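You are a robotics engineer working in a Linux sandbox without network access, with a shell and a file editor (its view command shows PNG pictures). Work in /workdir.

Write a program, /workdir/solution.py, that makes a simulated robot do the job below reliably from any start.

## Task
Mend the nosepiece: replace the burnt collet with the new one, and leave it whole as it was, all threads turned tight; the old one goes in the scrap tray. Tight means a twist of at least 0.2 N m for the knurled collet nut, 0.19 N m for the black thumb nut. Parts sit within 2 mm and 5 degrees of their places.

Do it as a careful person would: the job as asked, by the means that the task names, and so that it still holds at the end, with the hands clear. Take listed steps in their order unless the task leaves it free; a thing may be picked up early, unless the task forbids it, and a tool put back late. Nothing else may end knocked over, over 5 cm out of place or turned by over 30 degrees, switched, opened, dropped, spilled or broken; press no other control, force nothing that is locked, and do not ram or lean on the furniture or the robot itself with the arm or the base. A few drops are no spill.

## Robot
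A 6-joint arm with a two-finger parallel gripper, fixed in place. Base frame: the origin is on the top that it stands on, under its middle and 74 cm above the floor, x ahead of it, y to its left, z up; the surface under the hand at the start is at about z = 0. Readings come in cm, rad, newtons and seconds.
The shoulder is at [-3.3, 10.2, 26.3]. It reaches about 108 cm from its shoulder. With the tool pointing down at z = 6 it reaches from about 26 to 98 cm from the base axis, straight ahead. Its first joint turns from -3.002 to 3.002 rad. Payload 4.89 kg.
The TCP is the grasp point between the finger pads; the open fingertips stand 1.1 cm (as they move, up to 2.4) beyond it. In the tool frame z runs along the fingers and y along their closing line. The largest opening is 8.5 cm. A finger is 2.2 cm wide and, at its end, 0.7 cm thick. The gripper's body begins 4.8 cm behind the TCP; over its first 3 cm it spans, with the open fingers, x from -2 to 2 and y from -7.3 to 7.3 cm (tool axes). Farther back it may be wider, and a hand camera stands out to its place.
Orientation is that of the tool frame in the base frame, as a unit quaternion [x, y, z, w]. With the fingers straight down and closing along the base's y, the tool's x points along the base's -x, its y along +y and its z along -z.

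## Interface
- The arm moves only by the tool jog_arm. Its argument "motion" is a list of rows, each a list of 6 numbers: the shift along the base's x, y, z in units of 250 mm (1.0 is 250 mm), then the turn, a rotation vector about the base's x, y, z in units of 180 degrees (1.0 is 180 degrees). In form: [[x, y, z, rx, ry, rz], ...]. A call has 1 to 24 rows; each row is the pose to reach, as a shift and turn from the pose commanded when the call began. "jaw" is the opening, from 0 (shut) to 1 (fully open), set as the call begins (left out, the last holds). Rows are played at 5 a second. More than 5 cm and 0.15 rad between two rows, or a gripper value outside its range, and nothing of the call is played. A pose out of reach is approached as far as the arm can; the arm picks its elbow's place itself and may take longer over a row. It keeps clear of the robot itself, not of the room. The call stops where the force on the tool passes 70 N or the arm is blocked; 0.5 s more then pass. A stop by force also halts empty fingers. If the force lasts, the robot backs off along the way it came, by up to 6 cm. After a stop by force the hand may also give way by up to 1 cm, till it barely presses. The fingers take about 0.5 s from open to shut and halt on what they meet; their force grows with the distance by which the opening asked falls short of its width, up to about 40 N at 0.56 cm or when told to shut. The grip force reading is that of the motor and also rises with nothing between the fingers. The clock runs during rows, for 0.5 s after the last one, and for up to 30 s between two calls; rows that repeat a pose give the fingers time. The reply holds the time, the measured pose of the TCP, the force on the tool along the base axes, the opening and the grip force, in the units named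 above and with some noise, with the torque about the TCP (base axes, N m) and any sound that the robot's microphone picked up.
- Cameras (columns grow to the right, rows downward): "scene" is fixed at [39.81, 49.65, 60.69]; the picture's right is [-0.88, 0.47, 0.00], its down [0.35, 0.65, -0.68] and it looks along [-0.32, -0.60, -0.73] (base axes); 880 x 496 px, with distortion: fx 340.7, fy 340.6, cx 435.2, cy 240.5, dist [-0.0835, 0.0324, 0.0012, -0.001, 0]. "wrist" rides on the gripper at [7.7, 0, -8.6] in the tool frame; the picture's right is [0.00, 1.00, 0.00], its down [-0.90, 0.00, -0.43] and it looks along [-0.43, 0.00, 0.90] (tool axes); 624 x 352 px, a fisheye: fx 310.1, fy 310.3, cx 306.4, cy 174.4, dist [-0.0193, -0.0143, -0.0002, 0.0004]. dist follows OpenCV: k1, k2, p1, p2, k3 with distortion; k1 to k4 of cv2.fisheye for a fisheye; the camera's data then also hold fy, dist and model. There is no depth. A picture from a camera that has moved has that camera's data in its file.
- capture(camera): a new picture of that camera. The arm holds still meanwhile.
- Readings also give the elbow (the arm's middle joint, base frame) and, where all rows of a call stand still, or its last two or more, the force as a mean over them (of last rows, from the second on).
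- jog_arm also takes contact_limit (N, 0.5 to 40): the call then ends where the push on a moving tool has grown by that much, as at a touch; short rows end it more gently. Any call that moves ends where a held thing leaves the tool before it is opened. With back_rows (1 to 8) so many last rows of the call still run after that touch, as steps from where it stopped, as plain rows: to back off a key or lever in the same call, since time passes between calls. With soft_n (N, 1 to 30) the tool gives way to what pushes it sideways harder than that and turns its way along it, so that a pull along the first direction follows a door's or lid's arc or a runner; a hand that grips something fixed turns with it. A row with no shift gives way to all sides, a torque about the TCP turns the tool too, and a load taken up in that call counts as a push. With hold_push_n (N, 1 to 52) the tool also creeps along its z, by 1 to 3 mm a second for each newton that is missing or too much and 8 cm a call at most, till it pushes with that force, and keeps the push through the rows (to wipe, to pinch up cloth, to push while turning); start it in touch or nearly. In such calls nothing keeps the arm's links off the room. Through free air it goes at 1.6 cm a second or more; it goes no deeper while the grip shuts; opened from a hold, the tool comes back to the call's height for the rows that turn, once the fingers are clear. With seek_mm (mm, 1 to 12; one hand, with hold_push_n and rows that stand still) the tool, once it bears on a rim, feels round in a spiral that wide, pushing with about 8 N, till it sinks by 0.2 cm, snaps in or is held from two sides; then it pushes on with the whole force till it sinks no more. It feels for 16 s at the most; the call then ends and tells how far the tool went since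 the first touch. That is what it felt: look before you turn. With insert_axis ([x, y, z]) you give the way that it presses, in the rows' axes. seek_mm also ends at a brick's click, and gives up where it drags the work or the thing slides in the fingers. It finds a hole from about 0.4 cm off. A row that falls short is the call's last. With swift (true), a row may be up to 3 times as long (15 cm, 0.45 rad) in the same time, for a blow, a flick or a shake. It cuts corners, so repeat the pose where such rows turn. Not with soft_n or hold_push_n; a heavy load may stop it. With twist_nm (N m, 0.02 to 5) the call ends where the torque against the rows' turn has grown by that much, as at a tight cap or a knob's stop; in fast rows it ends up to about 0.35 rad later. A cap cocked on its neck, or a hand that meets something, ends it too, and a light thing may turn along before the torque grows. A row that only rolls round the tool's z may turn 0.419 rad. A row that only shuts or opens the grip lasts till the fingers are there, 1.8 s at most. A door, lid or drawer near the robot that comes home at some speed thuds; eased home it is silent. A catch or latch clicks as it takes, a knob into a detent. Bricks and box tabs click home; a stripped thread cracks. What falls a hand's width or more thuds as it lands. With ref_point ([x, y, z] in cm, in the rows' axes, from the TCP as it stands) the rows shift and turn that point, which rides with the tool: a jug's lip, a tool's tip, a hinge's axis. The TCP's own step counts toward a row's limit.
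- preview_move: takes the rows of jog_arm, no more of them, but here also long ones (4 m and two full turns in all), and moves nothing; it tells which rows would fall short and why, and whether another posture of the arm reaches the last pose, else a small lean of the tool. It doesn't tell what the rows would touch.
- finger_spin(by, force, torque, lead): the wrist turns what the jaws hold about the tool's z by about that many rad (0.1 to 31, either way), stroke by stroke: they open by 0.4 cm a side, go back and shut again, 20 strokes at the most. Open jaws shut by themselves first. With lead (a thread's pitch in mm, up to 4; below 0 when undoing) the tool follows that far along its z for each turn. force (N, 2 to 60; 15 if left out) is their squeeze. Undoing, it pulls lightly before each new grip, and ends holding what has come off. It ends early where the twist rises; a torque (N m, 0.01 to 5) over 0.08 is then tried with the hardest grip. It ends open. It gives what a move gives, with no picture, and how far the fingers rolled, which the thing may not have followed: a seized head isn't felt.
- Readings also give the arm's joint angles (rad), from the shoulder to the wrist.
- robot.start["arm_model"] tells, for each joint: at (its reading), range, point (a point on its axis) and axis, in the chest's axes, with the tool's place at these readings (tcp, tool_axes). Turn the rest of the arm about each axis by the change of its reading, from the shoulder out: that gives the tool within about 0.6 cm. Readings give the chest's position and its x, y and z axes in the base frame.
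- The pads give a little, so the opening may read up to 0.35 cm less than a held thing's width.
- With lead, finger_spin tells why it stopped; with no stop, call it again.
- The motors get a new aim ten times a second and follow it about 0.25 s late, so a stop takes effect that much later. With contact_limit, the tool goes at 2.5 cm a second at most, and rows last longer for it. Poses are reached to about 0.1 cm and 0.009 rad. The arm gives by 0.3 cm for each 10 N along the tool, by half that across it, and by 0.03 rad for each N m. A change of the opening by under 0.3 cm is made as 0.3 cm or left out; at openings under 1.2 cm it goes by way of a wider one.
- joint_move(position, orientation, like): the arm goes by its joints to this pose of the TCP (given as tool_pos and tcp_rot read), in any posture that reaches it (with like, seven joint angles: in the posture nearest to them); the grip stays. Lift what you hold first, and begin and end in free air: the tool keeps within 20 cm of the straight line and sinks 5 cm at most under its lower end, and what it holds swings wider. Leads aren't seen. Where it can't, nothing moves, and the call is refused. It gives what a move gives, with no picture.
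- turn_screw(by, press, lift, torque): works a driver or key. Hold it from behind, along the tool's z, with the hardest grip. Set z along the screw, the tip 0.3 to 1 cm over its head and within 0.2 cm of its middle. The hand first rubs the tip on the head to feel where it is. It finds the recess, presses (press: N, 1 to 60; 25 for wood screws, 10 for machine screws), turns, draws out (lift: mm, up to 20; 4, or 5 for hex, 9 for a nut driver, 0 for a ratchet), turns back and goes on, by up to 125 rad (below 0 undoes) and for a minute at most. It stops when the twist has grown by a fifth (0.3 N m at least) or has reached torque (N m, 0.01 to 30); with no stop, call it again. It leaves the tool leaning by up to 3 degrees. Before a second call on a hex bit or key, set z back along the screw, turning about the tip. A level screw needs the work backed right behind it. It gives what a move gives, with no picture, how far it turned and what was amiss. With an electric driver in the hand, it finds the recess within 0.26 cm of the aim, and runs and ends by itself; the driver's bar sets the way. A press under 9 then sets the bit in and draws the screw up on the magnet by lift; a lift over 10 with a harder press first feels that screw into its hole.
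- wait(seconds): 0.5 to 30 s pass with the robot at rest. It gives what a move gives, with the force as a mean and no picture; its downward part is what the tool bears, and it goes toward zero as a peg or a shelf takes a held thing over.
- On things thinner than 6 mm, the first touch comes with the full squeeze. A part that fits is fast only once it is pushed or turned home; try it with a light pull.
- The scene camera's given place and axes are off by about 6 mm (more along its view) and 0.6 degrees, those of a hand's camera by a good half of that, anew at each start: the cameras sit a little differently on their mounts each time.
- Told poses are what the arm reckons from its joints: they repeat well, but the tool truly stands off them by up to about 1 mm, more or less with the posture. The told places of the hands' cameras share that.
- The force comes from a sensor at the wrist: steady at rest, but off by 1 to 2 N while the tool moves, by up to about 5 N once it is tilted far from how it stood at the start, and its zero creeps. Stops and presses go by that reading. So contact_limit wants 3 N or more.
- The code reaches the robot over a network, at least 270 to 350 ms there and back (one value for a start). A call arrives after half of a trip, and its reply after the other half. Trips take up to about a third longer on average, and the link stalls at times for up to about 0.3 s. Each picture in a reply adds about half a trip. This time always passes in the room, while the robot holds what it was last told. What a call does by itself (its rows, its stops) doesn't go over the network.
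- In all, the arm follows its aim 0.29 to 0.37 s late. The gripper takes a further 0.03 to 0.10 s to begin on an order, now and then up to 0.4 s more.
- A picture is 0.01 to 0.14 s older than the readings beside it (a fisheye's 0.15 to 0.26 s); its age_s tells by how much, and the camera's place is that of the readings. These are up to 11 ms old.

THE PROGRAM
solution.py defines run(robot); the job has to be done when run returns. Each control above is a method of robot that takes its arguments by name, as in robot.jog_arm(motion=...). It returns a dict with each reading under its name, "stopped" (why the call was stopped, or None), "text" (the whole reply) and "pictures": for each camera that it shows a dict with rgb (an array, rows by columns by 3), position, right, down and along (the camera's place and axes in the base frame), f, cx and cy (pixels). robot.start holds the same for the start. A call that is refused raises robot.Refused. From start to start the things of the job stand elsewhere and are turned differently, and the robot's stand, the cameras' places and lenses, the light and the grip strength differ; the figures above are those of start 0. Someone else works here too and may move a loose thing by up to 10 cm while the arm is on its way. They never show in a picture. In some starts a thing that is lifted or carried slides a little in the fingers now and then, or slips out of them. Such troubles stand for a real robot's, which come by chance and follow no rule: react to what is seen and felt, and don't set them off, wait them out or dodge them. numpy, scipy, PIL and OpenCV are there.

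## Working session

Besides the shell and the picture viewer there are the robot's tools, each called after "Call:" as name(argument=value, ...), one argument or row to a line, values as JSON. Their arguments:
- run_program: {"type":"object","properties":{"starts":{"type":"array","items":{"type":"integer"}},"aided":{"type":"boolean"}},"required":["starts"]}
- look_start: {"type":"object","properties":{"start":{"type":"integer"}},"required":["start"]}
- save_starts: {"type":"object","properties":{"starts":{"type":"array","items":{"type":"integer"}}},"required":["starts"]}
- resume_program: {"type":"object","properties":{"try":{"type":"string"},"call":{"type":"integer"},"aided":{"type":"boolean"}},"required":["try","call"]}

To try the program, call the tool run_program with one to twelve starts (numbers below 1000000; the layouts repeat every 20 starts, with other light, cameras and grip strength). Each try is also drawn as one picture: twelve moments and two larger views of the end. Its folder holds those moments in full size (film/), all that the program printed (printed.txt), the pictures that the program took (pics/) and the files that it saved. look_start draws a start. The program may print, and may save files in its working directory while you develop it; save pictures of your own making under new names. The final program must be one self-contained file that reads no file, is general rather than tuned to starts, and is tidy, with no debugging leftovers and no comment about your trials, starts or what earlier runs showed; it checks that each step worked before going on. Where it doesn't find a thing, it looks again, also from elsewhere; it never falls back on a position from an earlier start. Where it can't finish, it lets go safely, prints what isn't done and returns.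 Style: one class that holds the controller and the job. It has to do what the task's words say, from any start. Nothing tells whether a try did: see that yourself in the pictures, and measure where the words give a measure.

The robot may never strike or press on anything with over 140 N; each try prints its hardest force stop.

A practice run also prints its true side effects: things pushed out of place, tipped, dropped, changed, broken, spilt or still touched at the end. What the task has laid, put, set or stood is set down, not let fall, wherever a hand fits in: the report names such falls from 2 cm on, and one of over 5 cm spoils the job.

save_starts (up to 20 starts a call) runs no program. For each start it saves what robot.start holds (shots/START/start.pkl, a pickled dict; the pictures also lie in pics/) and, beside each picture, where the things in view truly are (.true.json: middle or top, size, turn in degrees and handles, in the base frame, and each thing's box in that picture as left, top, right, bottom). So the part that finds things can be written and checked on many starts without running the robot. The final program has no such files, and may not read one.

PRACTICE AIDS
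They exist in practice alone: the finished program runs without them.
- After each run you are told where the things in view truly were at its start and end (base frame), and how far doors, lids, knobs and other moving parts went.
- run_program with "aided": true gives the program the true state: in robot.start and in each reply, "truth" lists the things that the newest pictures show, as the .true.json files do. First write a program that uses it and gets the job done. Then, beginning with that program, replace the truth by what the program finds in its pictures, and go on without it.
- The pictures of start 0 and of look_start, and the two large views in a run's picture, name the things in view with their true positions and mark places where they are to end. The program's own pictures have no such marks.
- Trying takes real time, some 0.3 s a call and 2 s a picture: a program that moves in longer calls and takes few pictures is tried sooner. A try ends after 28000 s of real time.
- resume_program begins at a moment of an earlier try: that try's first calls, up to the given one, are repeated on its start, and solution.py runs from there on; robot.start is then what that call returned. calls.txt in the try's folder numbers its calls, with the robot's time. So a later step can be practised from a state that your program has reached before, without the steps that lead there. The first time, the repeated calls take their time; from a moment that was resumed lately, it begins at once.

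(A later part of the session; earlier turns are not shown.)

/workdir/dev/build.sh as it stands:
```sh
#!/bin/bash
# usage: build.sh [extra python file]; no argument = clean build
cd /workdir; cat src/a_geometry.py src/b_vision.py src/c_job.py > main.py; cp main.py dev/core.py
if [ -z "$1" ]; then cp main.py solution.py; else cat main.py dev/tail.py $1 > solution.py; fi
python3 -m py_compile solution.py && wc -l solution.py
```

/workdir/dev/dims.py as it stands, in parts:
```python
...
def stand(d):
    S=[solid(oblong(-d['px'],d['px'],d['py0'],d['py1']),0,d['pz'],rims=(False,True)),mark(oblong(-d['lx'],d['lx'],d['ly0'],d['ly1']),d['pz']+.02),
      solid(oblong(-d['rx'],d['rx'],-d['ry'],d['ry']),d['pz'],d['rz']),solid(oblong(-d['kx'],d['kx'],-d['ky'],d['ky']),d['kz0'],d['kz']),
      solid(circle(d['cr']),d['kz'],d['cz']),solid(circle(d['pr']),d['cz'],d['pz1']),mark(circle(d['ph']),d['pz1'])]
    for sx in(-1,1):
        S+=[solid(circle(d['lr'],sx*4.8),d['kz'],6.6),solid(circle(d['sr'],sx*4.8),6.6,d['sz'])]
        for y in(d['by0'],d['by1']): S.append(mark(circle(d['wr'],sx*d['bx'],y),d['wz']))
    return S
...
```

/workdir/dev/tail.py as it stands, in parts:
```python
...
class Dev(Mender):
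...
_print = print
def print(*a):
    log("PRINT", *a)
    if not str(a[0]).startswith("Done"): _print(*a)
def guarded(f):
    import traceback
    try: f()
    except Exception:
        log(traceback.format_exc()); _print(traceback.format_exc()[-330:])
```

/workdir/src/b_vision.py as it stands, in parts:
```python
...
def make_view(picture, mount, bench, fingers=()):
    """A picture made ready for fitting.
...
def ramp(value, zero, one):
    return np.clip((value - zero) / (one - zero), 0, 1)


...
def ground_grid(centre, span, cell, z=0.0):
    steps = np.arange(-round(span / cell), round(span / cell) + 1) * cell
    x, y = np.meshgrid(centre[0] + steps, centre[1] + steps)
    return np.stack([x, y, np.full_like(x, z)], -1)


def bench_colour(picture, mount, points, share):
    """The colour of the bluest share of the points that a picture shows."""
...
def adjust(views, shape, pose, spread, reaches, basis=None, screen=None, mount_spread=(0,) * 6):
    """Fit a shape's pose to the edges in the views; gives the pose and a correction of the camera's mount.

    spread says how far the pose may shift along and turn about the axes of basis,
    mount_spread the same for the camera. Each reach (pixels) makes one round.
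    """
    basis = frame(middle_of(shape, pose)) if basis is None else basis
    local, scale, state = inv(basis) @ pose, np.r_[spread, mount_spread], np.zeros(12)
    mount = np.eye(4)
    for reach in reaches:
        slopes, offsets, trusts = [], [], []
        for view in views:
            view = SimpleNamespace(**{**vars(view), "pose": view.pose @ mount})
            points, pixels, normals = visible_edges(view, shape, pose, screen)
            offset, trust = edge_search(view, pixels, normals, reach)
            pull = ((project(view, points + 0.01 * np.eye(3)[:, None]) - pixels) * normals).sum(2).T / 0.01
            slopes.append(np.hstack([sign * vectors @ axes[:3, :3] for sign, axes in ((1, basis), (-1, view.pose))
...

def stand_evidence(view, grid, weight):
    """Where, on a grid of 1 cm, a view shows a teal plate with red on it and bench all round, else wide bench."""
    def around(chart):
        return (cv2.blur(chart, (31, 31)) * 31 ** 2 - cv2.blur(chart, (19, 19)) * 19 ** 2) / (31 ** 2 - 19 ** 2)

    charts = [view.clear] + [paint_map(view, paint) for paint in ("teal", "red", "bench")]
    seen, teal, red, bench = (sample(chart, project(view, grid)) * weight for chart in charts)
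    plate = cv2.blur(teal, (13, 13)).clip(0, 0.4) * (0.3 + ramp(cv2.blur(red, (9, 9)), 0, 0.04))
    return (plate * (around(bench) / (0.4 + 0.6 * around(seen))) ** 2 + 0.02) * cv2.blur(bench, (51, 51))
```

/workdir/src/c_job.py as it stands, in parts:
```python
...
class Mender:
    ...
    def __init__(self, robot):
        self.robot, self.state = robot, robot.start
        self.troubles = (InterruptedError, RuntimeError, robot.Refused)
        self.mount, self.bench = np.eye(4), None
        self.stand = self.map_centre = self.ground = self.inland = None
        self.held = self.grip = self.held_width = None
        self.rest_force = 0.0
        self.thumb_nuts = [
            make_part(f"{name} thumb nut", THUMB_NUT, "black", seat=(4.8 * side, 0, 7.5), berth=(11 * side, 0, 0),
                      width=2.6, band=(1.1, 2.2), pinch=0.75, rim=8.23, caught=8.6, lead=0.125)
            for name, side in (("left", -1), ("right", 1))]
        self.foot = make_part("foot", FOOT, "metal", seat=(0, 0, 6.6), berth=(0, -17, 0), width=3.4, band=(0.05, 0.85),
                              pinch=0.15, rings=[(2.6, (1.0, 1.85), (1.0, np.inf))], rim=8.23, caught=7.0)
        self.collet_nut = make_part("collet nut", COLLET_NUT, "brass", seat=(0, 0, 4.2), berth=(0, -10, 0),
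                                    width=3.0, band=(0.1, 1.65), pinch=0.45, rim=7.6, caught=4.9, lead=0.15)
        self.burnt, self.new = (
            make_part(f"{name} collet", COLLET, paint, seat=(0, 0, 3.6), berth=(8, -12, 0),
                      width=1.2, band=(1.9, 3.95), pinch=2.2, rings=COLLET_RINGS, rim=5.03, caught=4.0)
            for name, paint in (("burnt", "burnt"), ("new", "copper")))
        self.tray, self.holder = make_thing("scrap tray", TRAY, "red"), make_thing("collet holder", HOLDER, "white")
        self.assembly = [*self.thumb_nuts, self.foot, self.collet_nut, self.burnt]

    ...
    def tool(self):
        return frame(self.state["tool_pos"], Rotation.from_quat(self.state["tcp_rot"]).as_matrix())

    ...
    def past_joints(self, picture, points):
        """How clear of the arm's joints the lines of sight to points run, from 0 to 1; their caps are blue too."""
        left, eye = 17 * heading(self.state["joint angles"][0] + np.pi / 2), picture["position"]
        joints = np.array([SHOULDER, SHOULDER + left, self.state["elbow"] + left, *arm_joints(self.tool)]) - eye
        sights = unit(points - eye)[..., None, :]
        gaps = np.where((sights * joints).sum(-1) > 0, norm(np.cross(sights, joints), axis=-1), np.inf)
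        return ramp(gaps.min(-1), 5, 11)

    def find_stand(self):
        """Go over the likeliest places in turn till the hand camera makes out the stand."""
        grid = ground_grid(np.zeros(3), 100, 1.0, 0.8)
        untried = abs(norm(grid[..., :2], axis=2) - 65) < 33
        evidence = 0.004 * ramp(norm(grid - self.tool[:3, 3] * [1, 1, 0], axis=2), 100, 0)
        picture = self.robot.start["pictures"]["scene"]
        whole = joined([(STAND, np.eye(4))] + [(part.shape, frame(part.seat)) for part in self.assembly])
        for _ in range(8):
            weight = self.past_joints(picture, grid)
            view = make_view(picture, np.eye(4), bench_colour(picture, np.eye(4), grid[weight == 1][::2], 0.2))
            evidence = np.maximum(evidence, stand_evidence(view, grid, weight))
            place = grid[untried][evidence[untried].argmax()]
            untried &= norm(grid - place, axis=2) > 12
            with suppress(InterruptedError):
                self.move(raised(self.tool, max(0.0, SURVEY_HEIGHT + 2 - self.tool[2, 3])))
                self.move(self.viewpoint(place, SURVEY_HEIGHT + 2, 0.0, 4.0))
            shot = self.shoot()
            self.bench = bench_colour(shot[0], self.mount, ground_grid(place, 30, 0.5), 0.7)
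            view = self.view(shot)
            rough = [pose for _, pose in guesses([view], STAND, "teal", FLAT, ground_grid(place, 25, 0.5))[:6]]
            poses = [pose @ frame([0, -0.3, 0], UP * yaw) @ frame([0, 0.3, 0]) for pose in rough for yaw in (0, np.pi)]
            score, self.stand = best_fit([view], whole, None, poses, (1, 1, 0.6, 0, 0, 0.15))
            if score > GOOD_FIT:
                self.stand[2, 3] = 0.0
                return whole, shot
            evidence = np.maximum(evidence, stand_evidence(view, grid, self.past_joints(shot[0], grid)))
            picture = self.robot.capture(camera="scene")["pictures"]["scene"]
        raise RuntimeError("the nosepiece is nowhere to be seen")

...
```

```bash
cd /workdir && python3 - <<'EOF'
def rep(p,old,new):
    s=open(p).read(); assert s.count(old)==1,(p,old); open(p,'w').write(s.replace(old,new))
v='src/b_vision.py'; j='src/c_job.py'
rep(v,'def stand_evidence(view, grid, weight):','def stand_evidence(view, grid, weight, prior):')
rep(v,'** 2 + 0.02) * cv2.blur(bench, (51, 51))','** 2 + prior) * cv2.blur(bench, (51, 51))')
rep(j,'''        evidence = 0.004 * ramp(norm(grid - self.tool[:3, 3] * [1, 1, 0], axis=2), 100, 0)
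        picture = self.robot.start["pictures"]["scene"]
''','''        prior = 0.025 * ramp(norm(grid - self.tool[:3, 3] * [1, 1, 0], axis=2), 150, 0)
        evidence, picture = 0.15 * prior, self.robot.start["pictures"]["scene"]
''')
rep(j,'''            view = make_view(picture, np.eye(4), bench_colour(picture, np.eye(4), grid[weight == 1][::2], 0.2))
            evidence = np.maximum(evidence, stand_evidence(view, grid, weight))
''','''            view = make_view(picture, self.mount, bench_colour(picture, self.mount, grid[untried & (weight == 1)], 0.2))
            evidence = np.maximum(evidence, stand_evidence(view, grid, weight, prior))
'''.replace('self.mount','np.eye(4)').replace("            view = make_view(picture, np.eye(4), bench_colour(picture, np.eye(4), grid[untried & (weight == 1)], 0.2))\n","            colour = bench_colour(picture, np.eye(4), grid[untried & (weight == 1)], 0.2)\n").replace("stand_evidence(view, grid, weight, prior))","stand_evidence(make_view(picture, np.eye(4), colour), grid, weight, prior))"))
rep(j,'self.past_joints(shot[0], grid)))','self.past_joints(shot[0], grid), prior))')
EOF
dev/build.sh; awk 'length>120' solution.py; grep -n "def find_stand" -A34 src/c_job.py; python3 -c "
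import solution as S,numpy as np
g=S.ground_grid(np.zeros(3),100,1.0,0.8); print((abs(np.linalg.norm(g[...,:2],axis=2)-65)<33).sum())"; sed -n 70,100p dev/tail.py; cat dev/x_full.py
```

```text
1438 solution.py
304:    def find_stand(self):
305-        """Go over the likeliest places in turn till the hand camera makes out the stand."""
306-        grid = ground_grid(np.zeros(3), 100, 1.0, 0.8)
307-        untried = abs(norm(grid[..., :2], axis=2) - 65) < 33
308-        prior = 0.025 * ramp(norm(grid - self.tool[:3, 3] * [1, 1, 0], axis=2), 150, 0)
309-        evidence, picture = 0.15 * prior, self.robot.start["pictures"]["scene"]
310-        whole = joined([(STAND, np.eye(4))] + [(part.shape, frame(part.seat)) for part in self.assembly])
311-        for _ in range(8):
312-            weight = self.past_joints(picture, grid)
313-            colour = bench_colour(picture, np.eye(4), grid[untried & (weight == 1)], 0.2)
314-            evidence = np.maximum(evidence, stand_evidence(make_view(picture, np.eye(4), colour), grid, weight, prior))
315-            place = grid[untried][evidence[untried].argmax()]
316-            untried &= norm(grid - place, axis=2) > 12
317-            with suppress(InterruptedError):
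318-                self.move(raised(self.tool, max(0.0, SURVEY_HEIGHT + 2 - self.tool[2, 3])))
319-                self.move(self.viewpoint(place, SURVEY_HEIGHT + 2, 0.0, 4.0))
320-            shot = self.shoot()
321-            self.bench = bench_colour(shot[0], self.mount, ground_grid(place, 30, 0.5), 0.7)
322-            view = self.view(shot)
323-            rough = [pose for _, pose in guesses([view], STAND, "teal", FLAT, ground_grid(place, 25, 0.5))[:6]]
324-            poses = [pose @ frame([0, -0.3, 0], UP * yaw) @ frame([0, 0.3, 0]) for pose in rough for yaw in (0, np.pi)]
325-            score, self.stand = best_fit([view], whole, None, poses, (1, 1, 0.6, 0, 0, 0.15))
326-            if score > GOOD_FIT:
327-                self.stand[2, 3] = 0.0
328-                return whole, shot
329-            evidence = np.maximum(evidence, stand_evidence(view, grid, self.past_joints(shot[0], grid), prior))
330-            picture = self.robot.capture(camera="scene")["pictures"]["scene"]
331-        raise RuntimeError("the nosepiece is nowhere to be seen")
332-
333-    def calibrate(self, whole, shots, reaches):
334-        """Fit the stand's pose and the camera's mount together."""
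335-        self.stand, correction = adjust([self.view(shot) for shot in shots], whole, self.stand,
336-                                        (1, 1, 0.1, 0.001, 0.001, 0.1), reaches,
337-                                        mount_spread=(0.35, 0.35, 0.6, 0.007, 0.007, 0.007))
338-        self.mount = self.mount @ correction
26936
        t0 = time.time(); super().survey(); f = [t for t in self.truth if t["name"] == "aluminium foot"]
        self.say("survey %.0fs" % (time.time() - t0), "stand", self.stand[:3, 3], "yaw %.2f" % np.degrees(bearing(self.stand[:3, 0])), f and f[0]["centre"], "mount", self.mount[:3, 3], np.degrees(Rotation.from_matrix(self.mount[:3, :3]).as_rotvec()))
        pickle.dump((self.ground[::5, ::5].astype(np.float16), self.inland[::5, ::5].astype(np.float16)), open("ground.pkl", "wb"))
        t = self.terrain(0.0); cv2.imwrite("ground.png", cv2.applyColorMap((np.sqrt(t / 31) * 255).clip(0, 255).astype(np.uint8), cv2.COLORMAP_JET)[::-1] // np.where(self.inland[::-1, :, None] > 0, 1, 2).astype(np.uint8))
_print = print
def print(*a):
    log("PRINT", *a)
    if not str(a[0]).startswith("Done"): _print(*a)
def guarded(f):
    import traceback
    try: f()
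    except Exception:
        log(traceback.format_exc()); _print(traceback.format_exc()[-330:])
def run(robot):
    guarded(Dev(robot).run)
```

```bash
cd /workdir && cat > dev/x_survey.py <<'EOF'
def run(robot):
    m = Dev(robot); guarded(m.survey); _print("shots", m.n, "stand", m.stand is not None and m.stand[:3, 3].round(1))
EOF
dev/build.sh dev/x_survey.py
```

```text
1522 solution.py
```

Call:
run_program(
  starts=[1012,1021,112,332,2132,2193,2221,2252,3082,321,2121,232],
  aided=true,
)

```text
start 1012: the program ran to its end; ended at 69 s after 26 calls; force stops 0; side effects: none; picture: runs/051_start1012/film.png
truly, at the start (base frame, cm): new collet middle [31.6, -78.2, 2.0], turned -111.0 degrees; aluminium foot middle [20.0, -75.0, 7.5], turned 90.0 degrees; knurled collet nut middle [20.0, -75.0, 5.1], turned 90.0 degrees; black thumb nut middle [20.0, -79.8, 8.6], turned 90.0 degrees; black thumb nut middle [20.0, -70.2, 8.6], turned 90.0 degrees; burnt collet middle [20.0, -75.0, 5.6], turned 90.0 degrees; gun scrap top [6.3, -58.5, 0.4], turned 83.0 degrees; leaflet middle [-1.4, -98.0, 13.3], turned 80.0 degrees; pencil middle [-22.0, -51.0, 0.4], turned 102.0 degrees
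truly, at the end (base frame, cm): new collet middle [31.6, -78.2, 2.0], turned -111.0 degrees; aluminium foot middle [20.0, -75.0, 7.5], turned 90.0 degrees; knurled collet nut middle [20.0, -75.0, 5.1], turned 90.0 degrees; black thumb nut middle [20.0, -79.8, 8.6], turned 90.0 degrees; black thumb nut middle [20.0, -70.2, 8.6], turned 90.0 degrees; burnt collet middle [20.0, -75.0, 5.6], turned 90.0 degrees; gun scrap top [6.3, -58.5, 0.4], turned 83.0 degrees; white collet holder middle [22.0, -55.0, 1.1], turned 90.0 degrees; scrap tray middle [6.3, -58.5, 1.5], turned 83.0 degrees; leaflet middle [-1.4, -98.0, 13.3], turned 80.0 degrees
shots 11 stand [ 20.  -74.9  -0. ]

start 1021: the program ran to its end; ended at 60 s after 21 calls; force stops 0; side effects: none; picture: runs/051_start1021/film.png
truly, at the start (base frame, cm): new collet middle [10.8, -67.2, 2.0], turned -130.0 degrees; aluminium foot middle [20.0, -75.0, 7.5], turned 90.0 degrees; knurled collet nut middle [20.0, -75.0, 5.1], turned 90.0 degrees; black thumb nut middle [20.0, -79.8, 8.6], turned 90.0 degrees; black thumb nut middle [20.0, -70.2, 8.6], turned 90.0 degrees; burnt collet middle [20.0, -75.0, 5.6], turned 90.0 degrees; gun scrap top [11.5, -55.2, 0.4], turned 91.0 degrees; white collet holder middle [22.0, -55.0, 1.1], turned 90.0 degrees; scrap tray middle [11.5, -55.2, 1.5], turned 91.0 degrees
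truly, at the end (base frame, cm): new collet middle [10.8, -67.2, 2.0], turned -130.0 degrees; aluminium foot middle [20.0, -75.0, 7.5], turned 90.0 degrees; knurled collet nut middle [20.0, -75.0, 5.1], turned 90.0 degrees; black thumb nut middle [20.0, -79.8, 8.6], turned 90.0 degrees; black thumb nut middle [20.0, -70.2, 8.6], turned 90.0 degrees; burnt collet middle [20.0, -75.0, 5.6], turned 90.0 degrees; gun scrap top [11.5, -55.2, 0.4], turned 91.0 degrees; white collet holder middle [22.0, -55.0, 1.1], turned 90.0 degrees; scrap tray middle [11.5, -55.2, 1.5], turned 91.0 degrees; leaflet middle [-8.6, -98.0, 13.3], turned 107.0 degrees
shots 9 stand [ 20.1 -75.    0. ]

start 112: the program ran to its end; ended at 70 s after 26 calls; force stops 0; side effects: none; picture: runs/051_start112/film.png
truly, at the start (base frame, cm): new collet middle [31.6, -78.2, 2.0], turned -111.0 degrees; aluminium foot middle [19.9, -75.0, 7.5], turned 90.0 degrees; knurled collet nut middle [19.9, -75.0, 5.1], turned 90.0 degrees; black thumb nut middle [19.9, -79.8, 8.6], turned 90.0 degrees; black thumb nut middle [19.9, -70.2, 8.6], turned 90.0 degrees; burnt collet middle [19.9, -75.0, 5.6], turned 90.0 degrees; gun scrap top [6.3, -58.5, 0.4], turned 83.0 degrees; leaflet middle [-1.5, -98.0, 13.3], turned 80.0 degrees
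truly, at the end (base frame, cm): new collet middle [31.6, -78.2, 2.0], turned -111.0 degrees; aluminium foot middle [19.9, -75.0, 7.5], turned 90.0 degrees; knurled collet nut middle [19.9, -75.0, 5.1], turned 90.0 degrees; black thumb nut middle [19.9, -79.8, 8.6], turned 90.0 degrees; black thumb nut middle [19.9, -70.2, 8.6], turned 90.0 degrees; burnt collet middle [19.9, -75.0, 5.6], turned 90.0 degrees; gun scrap top [6.3, -58.5, 0.4], turned 83.0 degrees; white collet holder middle [21.9, -55.0, 1.1], turned 90.0 degrees; scrap tray middle [6.3, -58.5, 1.5], turned 83.0 degrees; leaflet middle [-1.5, -98.0, 13.3], turned 80.0 degrees
shots 11 stand [ 19.9 -75.   -0. ]

start 332: the program ran to its end; ended at 73 s after 26 calls; force stops 0; side effects: none; picture: runs/051_start332/film.png
truly, at the start (base frame, cm): new collet middle [31.6, -78.2, 2.0], turned -111.0 degrees; aluminium foot middle [20.0, -75.0, 7.5], turned 90.0 degrees; knurled collet nut middle [20.0, -75.0, 5.1], turned 90.0 degrees; black thumb nut middle [20.0, -79.8, 8.6], turned 90.0 degrees; black thumb nut middle [20.0, -70.2, 8.6], turned 90.0 degrees; burnt collet middle [20.0, -75.0, 5.6], turned 90.0 degrees; gun scrap top [6.3, -58.5, 0.4], turned 83.0 degrees; white collet holder middle [22.0, -55.0, 1.1], turned 90.0 degrees; scrap tray middle [6.3, -58.5, 1.5], turned 83.0 degrees
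truly, at the end (base frame, cm): new collet middle [31.6, -78.2, 2.0], turned -111.0 degrees; aluminium foot middle [20.0, -75.0, 7.5], turned 90.0 degrees; knurled collet nut middle [20.0, -75.0, 5.1], turned 90.0 degrees; black thumb nut middle [20.0, -79.8, 8.6], turned 90.0 degrees; black thumb nut middle [20.0, -70.2, 8.6], turned 90.0 degrees; burnt collet middle [20.0, -75.0, 5.6], turned 90.0 degrees; gun scrap top [6.3, -58.5, 0.4], turned 83.0 degrees; white collet holder middle [22.0, -55.0, 1.1], turned 90.0 degrees; scrap tray middle [6.3, -58.5, 1.5], turned 83.0 degrees; leaflet middle [-1.4, -98.0, 13.3], turned 80.0 degrees
shots 11 stand [ 20.  -74.9   0.1]

start 2132: the program ran to its end; ended at 70 s after 26 calls; force stops 0; side effects: none; picture: runs/051_start2132/film.png
truly, at the start (base frame, cm): new collet middle [31.6, -78.2, 2.0], turned -111.0 degrees; aluminium foot middle [20.0, -75.0, 7.5], turned 90.0 degrees; knurled collet nut middle [20.0, -75.0, 5.1], turned 90.0 degrees; black thumb nut middle [20.0, -79.8, 8.6], turned 90.0 degrees; black thumb nut middle [20.0, -70.2, 8.6], turned 90.0 degrees; gun scrap top [6.3, -58.5, 0.4], turned 83.0 degrees; leaflet middle [-1.4, -98.0, 13.3], turned 80.0 degrees; scrap tray middle [6.3, -58.5, 1.5], turned 83.0 degrees; pencil middle [-22.0, -51.0, 0.4], turned 102.0 degrees
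truly, at the end (base frame, cm): new collet middle [31.6, -78.2, 2.0], turned -111.0 degrees; aluminium foot middle [20.0, -75.0, 7.5], turned 90.0 degrees; knurled collet nut middle [20.0, -75.0, 5.1], turned 90.0 degrees; black thumb nut middle [20.0, -79.8, 8.6], turned 90.0 degrees; black thumb nut middle [20.0, -70.2, 8.6], turned 90.0 degrees; burnt collet middle [20.0, -75.0, 5.6], turned 90.0 degrees; gun scrap top [6.3, -58.5, 0.4], turned 83.0 degrees; white collet holder middle [22.0, -55.0, 1.1], turned 90.0 degrees; scrap tray middle [6.3, -58.5, 1.5], turned 83.0 degrees; leaflet middle [-1.4, -98.0, 13.3], turned 80.0 degrees
shots 11 stand [ 20. -75.   0.]

start 2193: the program ran to its end; ended at 73 s after 29 calls; force stops 0; side effects: none; picture: runs/051_start2193/film.png
truly, at the start (base frame, cm): new collet middle [65.8, -0.2, 2.0], turned 90.0 degrees; aluminium foot middle [80.0, -5.0, 7.6], turned 0.0 degrees; knurled collet nut middle [80.0, -5.0, 5.1], turned 0.0 degrees; black thumb nut middle [75.2, -5.0, 8.6], turned 0.0 degrees; black thumb nut middle [84.8, -5.0, 8.6], turned 0.0 degrees; gun scrap top [95.7, 8.8, 0.4], turned -7.0 degrees; leaflet middle [60.8, 19.1, 13.3], turned -8.0 degrees
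truly, at the end (base frame, cm): new collet middle [65.8, -0.2, 2.0], turned 90.0 degrees; aluminium foot middle [80.0, -5.0, 7.6], turned 0.0 degrees; knurled collet nut middle [80.0, -5.0, 5.1], turned 0.0 degrees; black thumb nut middle [75.2, -5.0, 8.6], turned 0.0 degrees; black thumb nut middle [84.8, -5.0, 8.6], turned 0.0 degrees; burnt collet middle [80.0, -5.0, 5.6], turned 0.0 degrees; gun scrap top [95.7, 8.8, 0.4], turned -7.0 degrees; white collet holder middle [100.0, -7.0, 1.1], turned 0.0 degrees; scrap tray middle [95.7, 8.8, 1.5], turned -7.0 degrees; leaflet middle [60.8, 19.1, 13.3], turned -8.0 degrees
shots 12 stand [80.  -5.1  0. ]

start 2221: the program ran to its end; ended at 63 s after 21 calls; force stops 0; side effects: none; picture: runs/051_start2221/film.png
truly, at the start (base frame, cm): new collet middle [10.8, -67.2, 2.0], turned -130.0 degrees; aluminium foot middle [20.0, -75.0, 7.5], turned 90.0 degrees; knurled collet nut middle [20.0, -75.0, 5.1], turned 90.0 degrees; black thumb nut middle [20.0, -79.8, 8.6], turned 90.0 degrees; black thumb nut middle [20.0, -70.2, 8.6], turned 90.0 degrees; burnt collet middle [20.0, -75.0, 5.6], turned 90.0 degrees; gun scrap top [11.5, -55.2, 0.4], turned 91.0 degrees; white collet holder middle [22.0, -55.0, 1.1], turned 90.0 degrees; scrap tray middle [11.5, -55.2, 1.5], turned 91.0 degrees
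truly, at the end (base frame, cm): new collet middle [10.8, -67.2, 2.0], turned -130.0 degrees; aluminium foot middle [20.0, -75.0, 7.5], turned 90.0 degrees; knurled collet nut middle [20.0, -75.0, 5.1], turned 90.0 degrees; black thumb nut middle [20.0, -79.8, 8.6], turned 90.0 degrees; black thumb nut middle [20.0, -70.2, 8.6], turned 90.0 degrees; burnt collet middle [20.0, -75.0, 5.6], turned 90.0 degrees; gun scrap top [11.5, -55.2, 0.4], turned 91.0 degrees; white collet holder middle [22.0, -55.0, 1.1], turned 90.0 degrees; scrap tray middle [11.5, -55.2, 1.5], turned 91.0 degrees; leaflet middle [-8.6, -98.0, 13.3], turned 107.0 degrees
shots 9 stand [ 19.9 -75.   -0. ]

start 2252: the program ran to its end; ended at 74 s after 26 calls; force stops 0; side effects: none; picture: runs/051_start2252/film.png
truly, at the start (base frame, cm): new collet middle [31.6, -78.2, 2.0], turned -111.0 degrees; aluminium foot middle [20.0, -75.0, 7.5], turned 90.0 degrees; knurled collet nut middle [20.0, -75.0, 5.1], turned 90.0 degrees; black thumb nut middle [20.0, -79.8, 8.6], turned 90.0 degrees; black thumb nut middle [20.0, -70.2, 8.6], turned 90.0 degrees; burnt collet middle [20.0, -75.0, 5.6], turned 90.0 degrees; gun scrap top [6.3, -58.5, 0.4], turned 83.0 degrees; white collet holder middle [22.0, -55.0, 1.1], turned 90.0 degrees; scrap tray middle [6.3, -58.5, 1.5], turned 83.0 degrees
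truly, at the end (base frame, cm): new collet middle [31.6, -78.2, 2.0], turned -111.0 degrees; aluminium foot middle [20.0, -75.0, 7.5], turned 90.0 degrees; knurled collet nut middle [20.0, -75.0, 5.1], turned 90.0 degrees; black thumb nut middle [20.0, -79.8, 8.6], turned 90.0 degrees; black thumb nut middle [20.0, -70.2, 8.6], turned 90.0 degrees; burnt collet middle [20.0, -75.0, 5.6], turned 90.0 degrees; gun scrap top [6.3, -58.5, 0.4], turned 83.0 degrees; white collet holder middle [22.0, -55.0, 1.1], turned 90.0 degrees; scrap tray middle [6.3, -58.5, 1.5], turned 83.0 degrees; leaflet middle [-1.4, -98.0, 13.3], turned 80.0 degrees
shots 11 stand [ 20.1 -75.   -0. ]

start 3082: the program ran to its end; ended at 71 s after 29 calls; force stops 0; side effects: none; picture: runs/051_start3082/film.png
truly, at the start (base frame, cm): new collet middle [64.0, 4.5, 2.0], turned -108.0 degrees; aluminium foot middle [80.0, -5.0, 7.6], turned 0.0 degrees; knurled collet nut middle [80.0, -5.0, 5.1], turned 0.0 degrees; black thumb nut middle [75.2, -5.0, 8.6], turned 0.0 degrees; black thumb nut middle [84.8, -5.0, 8.6], turned 0.0 degrees; gun scrap top [96.3, 14.6, 0.4], turned -9.0 degrees; leaflet middle [57.1, 20.2, 13.3], turned -6.0 degrees
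truly, at the end (base frame, cm): new collet middle [64.0, 4.5, 2.0], turned -108.0 degrees; aluminium foot middle [80.0, -5.0, 7.6], turned 0.0 degrees; knurled collet nut middle [80.0, -5.0, 5.1], turned 0.0 degrees; black thumb nut middle [75.2, -5.0, 8.6], turned 0.0 degrees; black thumb nut middle [84.8, -5.0, 8.6], turned 0.0 degrees; burnt collet middle [80.0, -5.0, 5.6], turned 0.0 degrees; gun scrap top [96.3, 14.6, 0.4], turned -9.0 degrees; white collet holder middle [100.0, -7.0, 1.1], turned 0.0 degrees; scrap tray middle [96.3, 14.6, 1.5], turned -9.0 degrees; leaflet middle [57.1, 20.2, 13.3], turned -6.0 degrees
shots 12 stand [80.1 -4.9 -0. ]

start 321: the program ran to its end; ended at 63 s after 22 calls; force stops 0; side effects: none; picture: runs/051_start321/film.png
truly, at the start (base frame, cm): new collet middle [10.8, -67.2, 2.0], turned -130.0 degrees; aluminium foot middle [19.9, -75.0, 7.5], turned 90.0 degrees; knurled collet nut middle [19.9, -75.0, 5.1], turned 90.0 degrees; black thumb nut middle [19.9, -79.8, 8.6], turned 90.0 degrees; black thumb nut middle [19.9, -70.2, 8.6], turned 90.0 degrees; burnt collet middle [19.9, -75.0, 5.6], turned 90.0 degrees; gun scrap top [11.4, -55.2, 0.4], turned 91.0 degrees
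truly, at the end (base frame, cm): new collet middle [10.8, -67.2, 2.0], turned -130.0 degrees; aluminium foot middle [19.9, -75.0, 7.5], turned 90.0 degrees; knurled collet nut middle [19.9, -75.0, 5.1], turned 90.0 degrees; black thumb nut middle [19.9, -79.8, 8.6], turned 90.0 degrees; black thumb nut middle [19.9, -70.2, 8.6], turned 90.0 degrees; burnt collet middle [19.9, -75.0, 5.6], turned 90.0 degrees; gun scrap top [11.4, -55.2, 0.4], turned 91.0 degrees; white collet holder middle [21.9, -55.0, 1.1], turned 90.0 degrees; scrap tray middle [11.4, -55.2, 1.5], turned 91.0 degrees; leaflet middle [-8.6, -98.0, 13.3], turned 107.0 degrees
shots 9 stand [ 20. -75.  -0.]

start 2121: the program ran to its end; ended at 66 s after 21 calls; force stops 0; side effects: none; picture: runs/051_start2121/film.png
truly, at the start (base frame, cm): new collet middle [10.8, -67.2, 2.0], turned -130.0 degrees; aluminium foot middle [19.9, -75.0, 7.5], turned 90.0 degrees; knurled collet nut middle [19.9, -75.0, 5.1], turned 90.0 degrees; black thumb nut middle [19.9, -79.8, 8.6], turned 90.0 degrees; black thumb nut middle [19.9, -70.2, 8.6], turned 90.0 degrees; burnt collet middle [19.9, -75.0, 5.6], turned 90.0 degrees; gun scrap top [11.4, -55.2, 0.4], turned 91.0 degrees; white collet holder middle [21.9, -55.0, 1.1], turned 90.0 degrees; scrap tray middle [11.4, -55.2, 1.5], turned 91.0 degrees
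truly, at the end (base frame, cm): new collet middle [10.8, -67.2, 2.0], turned -130.0 degrees; aluminium foot middle [19.9, -75.0, 7.5], turned 90.0 degrees; knurled collet nut middle [19.9, -75.0, 5.1], turned 90.0 degrees; black thumb nut middle [19.9, -79.8, 8.6], turned 90.0 degrees; black thumb nut middle [19.9, -70.2, 8.6], turned 90.0 degrees; burnt collet middle [19.9, -75.0, 5.6], turned 90.0 degrees; gun scrap top [11.4, -55.2, 0.4], turned 91.0 degrees; white collet holder middle [21.9, -55.0, 1.1], turned 90.0 degrees; scrap tray middle [11.4, -55.2, 1.5], turned 91.0 degrees; leaflet middle [-8.6, -98.0, 13.3], turned 107.0 degrees
shots 9 stand [ 20. -75.  -0.]

start 232: the program ran to its end; ended at 67 s after 26 calls; force stops 0; side effects: none; picture: runs/051_start232/film.png
truly, at the start (base frame, cm): new collet middle [31.6, -78.2, 2.0], turned -111.0 degrees; aluminium foot middle [19.9, -75.0, 7.5], turned 90.0 degrees; knurled collet nut middle [19.9, -75.0, 5.1], turned 90.0 degrees; black thumb nut middle [19.9, -79.8, 8.6], turned 90.0 degrees; black thumb nut middle [19.9, -70.2, 8.6], turned 90.0 degrees; burnt collet middle [19.9, -75.0, 5.6], turned 90.0 degrees; gun scrap top [6.3, -58.5, 0.4], turned 83.0 degrees; white collet holder middle [21.9, -55.0, 1.1], turned 90.0 degrees
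truly, at the end (base frame, cm): new collet middle [31.6, -78.2, 2.0], turned -111.0 degrees; aluminium foot middle [19.9, -75.0, 7.5], turned 90.0 degrees; knurled collet nut middle [19.9, -75.0, 5.1], turned 90.0 degrees; black thumb nut middle [19.9, -79.8, 8.6], turned 90.0 degrees; black thumb nut middle [19.9, -70.2, 8.6], turned 90.0 degrees; burnt collet middle [19.9, -75.0, 5.6], turned 90.0 degrees; gun scrap top [6.3, -58.5, 0.4], turned 83.0 degrees; white collet holder middle [21.9, -55.0, 1.1], turned 90.0 degrees; scrap tray middle [6.3, -58.5, 1.5], turned 83.0 degrees; leaflet middle [-1.5, -98.0, 13.3], turned 80.0 degrees
shots 11 stand [ 20.  -74.9   0. ]
```

```bash
cd /workdir && dev/build.sh && cat runs/031_start117/log.txt | cut -c1-260 | head -60; echo ======; cut -c1-230 runs/032_start117/log.txt; ls runs/030_start117 runs/030_start117/film
```

```text
1438 solution.py
((2, 0, 0), (4, 0, 0), (8, 0, 0), (16, 0, 0)) 
     would fall short: row 1, 2, 3, 4 (row 1: the arm would meet the robot's body; short by 1.9 cm and 0.0 rad; no clear posture reaches the last pose from here; it does with the tool turned by [0.0, 0.262, 0.0] rad about the base axes)
((0, 0, 10), (2, 0, 10), (4, 0, 10), (8, 0, 10), (16, 0, 10), (30, 0, 10)) 
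     would fall short: row 2, 3, 4, 5, 6 (row 2: the arm would meet the robot's body; short by 1.9 cm and 0.0 rad; another posture of the arm reaches the last pose)
((0, 0, 24), (2, 0, 24), (4, 0, 24), (8, 0, 24), (16, 0, 24), (30, 0, 24)) 
     would fall short: row 2, 3, 4, 5, 6 (row 2: the arm would meet the robot's body; short by 1.9 cm and 0.0 rad; no clear posture reaches the last pose from here; it does with the tool turned by [-0.192, 0.192, 0.0] rad about the base axes)
((0, 0, 30), (0, 8, 34), (4, 8, 34), (8, 8, 34), (16, 8, 34), (30, 8, 34)) 
     would fall short: row 1, 2, 3, 4, 5, 6 (row 1: the arm would meet the robot's body; short by 2.0 cm and 0.0 rad; another posture of the arm reaches the last pose)
((0, 0, 30), (1, 8, 36), (2, 16, 40), (3, 24, 42), (4, 32, 42), (5, 40, 42), (6, 48, 42), (8, 60, 36)) 
     would fall short: row 1, 2, 3, 4, 5, 6, 7, 8 (row 1: the arm would meet the robot's body; short by 2.0 cm and 0.0 rad; another posture of the arm reaches the last pose)
((0, 0, 24), (0, 0, 24, 90, 0, 0), (0, 20, 50, 90, 0, 0), (2, 40, 60, 90, 0, 0), (4, 60, 60, 90, 0, 0), (6, 80, 50, 90, 0, 0)) 
     would fall short: row 2, 3, 4, 5, 6 (row 2: the arm would meet the robot's body; short by 0.0 cm and 1.536 rad; another posture of the arm reaches the last pose)
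======
(0, -0.6)  every row is in reach
(0, 0.6) [ 1.45 -1.63  0.    1.46 -0.17  1.57  1.43] (row 1: the arm would meet the robot's body; short by 0.9 cm and 0.017 rad; another posture of the arm reaches the last pose)
(1, -0.6) [ 1.43 -1.68  0.    1.46 -0.17  1.57  1.43] (row 2: joint 2 at its end (1 is at the shoulder); short by 0.8 cm and 0.017 rad; no clear posture reaches the last pose from here)
(1, 0.6) [ 1.43 -1.31  0.    1.46 -0.17  1.57  1.43] (row 13: the arm would meet the robot's body; short by 1.0 cm and 0.017 rad; no clear posture reaches the last pose from here)
(3, -0.6)  every row is in reach
(3, 0.6) [ 1.43 -1.63  0.    1.84 -0.17  1.57  1.43] (row 15: the arm would meet the robot's body; short by 0.7 cm and 0.052 rad; no clear posture reaches the last pose from here)
(4, -0.6)  every row is in reach
(4, 0.6)  every row is in reach
(5, -0.6)  every row is in reach
(5, 0.6) [ 1.43 -1.63  0.    1.46 -0.17  1.87  1.43] (row 12: the arm would meet the robot's body; short by 0.5 cm and 0.017 rad; no clear posture reaches the last pose from here; it does with the tool t
(6, -0.6)  every row is in reach
(6, 0.6)  every row is in reach
('up', 1.42, 0.3, -0.5) [ 1.42 -0.68  0.    0.3  -0.5   1.57  1.43] (row 17: the arm would meet the robot's body; short by 7.0 cm and 0.14 rad; another posture of the arm reaches the last pose)
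('up', 1.42, 0.3, 1.5) [ 1.42 -0.68  0.    0.3   1.5   1.57  1.43] (row 17: the arm would meet the robot's body; short by 11.1 cm and 0.122 rad; another posture of the arm reaches the last pose)
('up', 1.42, 0.8, 1.5) [ 1.42 -0.68  0.    0.8   1.5   1.57  1.43] (row 17: the arm would meet the robot's body; short by 9.6 cm and 0.14 rad; another posture of the arm reaches the last pose)
('up', 1.42, 1.4, 2.0) [ 1.43 -1.55  0.    1.45  0.38  1.57  1.43] (row 3: the arm would meet the robot's body; short by 0.4 cm and 0.017 rad; another posture of the arm reaches the last pose)
('up', 1.38, 0.3, -0.5) [ 1.38 -0.8   0.    0.3  -0.5   1.57  1.43] (row 16: the arm would meet the robot's body; short by 0.6 cm and 0.017 rad; another posture of the arm reaches the last pose)
('up', 1.38, 0.3, 1.5) [ 1.38 -0.8   0.    0.3   1.5   1.57  1.43] (row 16: the arm would meet the robot's body; short by 0.6 cm and 0.0 rad; another posture of the arm reaches the last pose)
('up', 1.38, 0.8, 1.5) [ 1.38 -0.8   0.    0.8   1.5   1.57  1.43] (row 16: the arm would meet the robot's body; short by 0.6 cm and 0.0 rad; another posture of the arm reaches the last pose)
('up', 1.38, 1.4, 2.0) [ 1.42 -1.55  0.    1.45  0.38  1.57  1.43] (row 3: the arm would meet the robot's body; short by 0.4 cm and 0.017 rad; another posture of the arm reaches the last pose)
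('up', 1.33, 0.3, -0.5) [ 1.33 -0.8   0.    0.3  -0.5   1.57  1.43] (row 16: the arm would meet the robot's body; short by 1.0 cm and 0.017 rad; another posture of the arm reaches the last pose)
('up', 1.33, 0.3, 1.5) [ 1.33 -0.8   0.    0.3   1.5   1.57  1.43] (row 16: the arm would meet the robot's body; short by 1.2 cm and 0.017 rad; another posture of the arm reaches the last pose)
('up', 1.33, 0.8, 1.5) [ 1.33 -0.8   0.    0.8   1.5   1.57  1.43] (row 16: the arm would meet the robot's body; short by 1.4 cm and 0.017 rad; another posture of the arm reaches the last pose)
('up', 1.33, 1.4, 2.0) [ 1.4  -1.55  0.    1.45  0.38  1.57  1.43] (row 3: the arm would meet the robot's body; short by 0.5 cm and 0.017 rad; another posture of the arm reaches the last pose)
('up', 1.2, 0.3, -0.5) [ 1.2  -0.8   0.    0.3  -0.5   1.57  1.43] (row 16: the arm would meet the robot's body; short by 1.5 cm and 0.017 rad; another posture of the arm reaches the last pose)
('up', 1.2, 0.3, 1.5) [ 1.2  -0.8   0.    0.3   1.5   1.57  1.43] (row 16: the arm would meet the robot's body; short by 2.2 cm and 0.017 rad; another posture of the arm reaches the last pose)
('up', 1.2, 0.8, 1.5) [ 1.2  -0.8   0.    0.8   1.5   1.57  1.43] (row 16: the arm would meet the robot's body; short by 2.1 cm and 0.035 rad; another posture of the arm reaches the last pose)
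('up', 1.2, 1.4, 2.0) [ 1.35 -1.52  0.    1.44  0.56  1.57  1.43] (row 4: the arm would meet the robot's body; short by 6.1 cm and 0.175 rad; another posture of the arm reaches the last pose)
('up', 1.0, 0.3, -0.5) [ 1.   -0.8   0.    0.3  -0.5   1.57  1.43] (row 16: the arm would meet the robot's body; short by 2.8 cm and 0.052 rad; another posture of the arm reaches the last pose)
('up', 1.0, 0.3, 1.5) [ 1.   -0.8   0.    0.3   1.5   1.57  1.43] (row 16: the arm would meet the robot's body; short by 3.7 cm and 0.035 rad; another posture of the arm reaches the last pose)
('up', 1.0, 0.8, 1.5) [ 1.   -0.8   0.    0.8   1.5   1.57  1.43] (row 16: the arm would meet the robot's body; short by 6.8 cm and 0.087 rad; another posture of the arm reaches the last pose)
('up', 1.0, 1.4, 2.0) [ 1.21 -1.47  0.    1.43  0.92  1.57  1.43] (row 6: the arm would meet the robot's body; short by 2.1 cm and 0.052 rad; another posture of the arm reaches the last pose)
('up', 0.7, 0.3, -0.5) [ 0.7  -0.68  0.    0.3  -0.5   1.57  1.43] (row 17: the arm would meet the robot's body; short by 5.4 cm and 0.105 rad; another posture of the arm reaches the last pose)
('up', 0.7, 0.3, 1.5) [ 0.7  -0.68  0.    0.3   1.5   1.57  1.43] (row 17: the arm would meet the robot's body; short by 7.9 cm and 0.087 rad; another posture of the arm reaches the last pose)
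('up', 0.7, 0.8, 1.5) [ 0.7  -0.8   0.    0.8   1.5   1.57  1.43] (row 16: the arm would meet the robot's body; short by 2.6 cm and 0.035 rad; another posture of the arm reaches the last pose)
('up', 0.7, 1.4, 2.0) [ 0.7  -1.05  0.    1.4   2.    1.57  1.43] (row 14: the arm would meet the robot's body; short by 7.1 cm and 0.105 rad; another posture of the arm reaches the last pose)
runs/030_start117:
calls.txt
film
film.png
log.txt
pics
printed.txt
solution.py

runs/030_start117/film:
00_0s.png
01_0s.png
02_0s.png
03_6s.png
04_6s.png
05_6s.png
06_6s.png
07_6s.png
08_6s.png
09_7s.png
10_7s.png
11_7s.png
```

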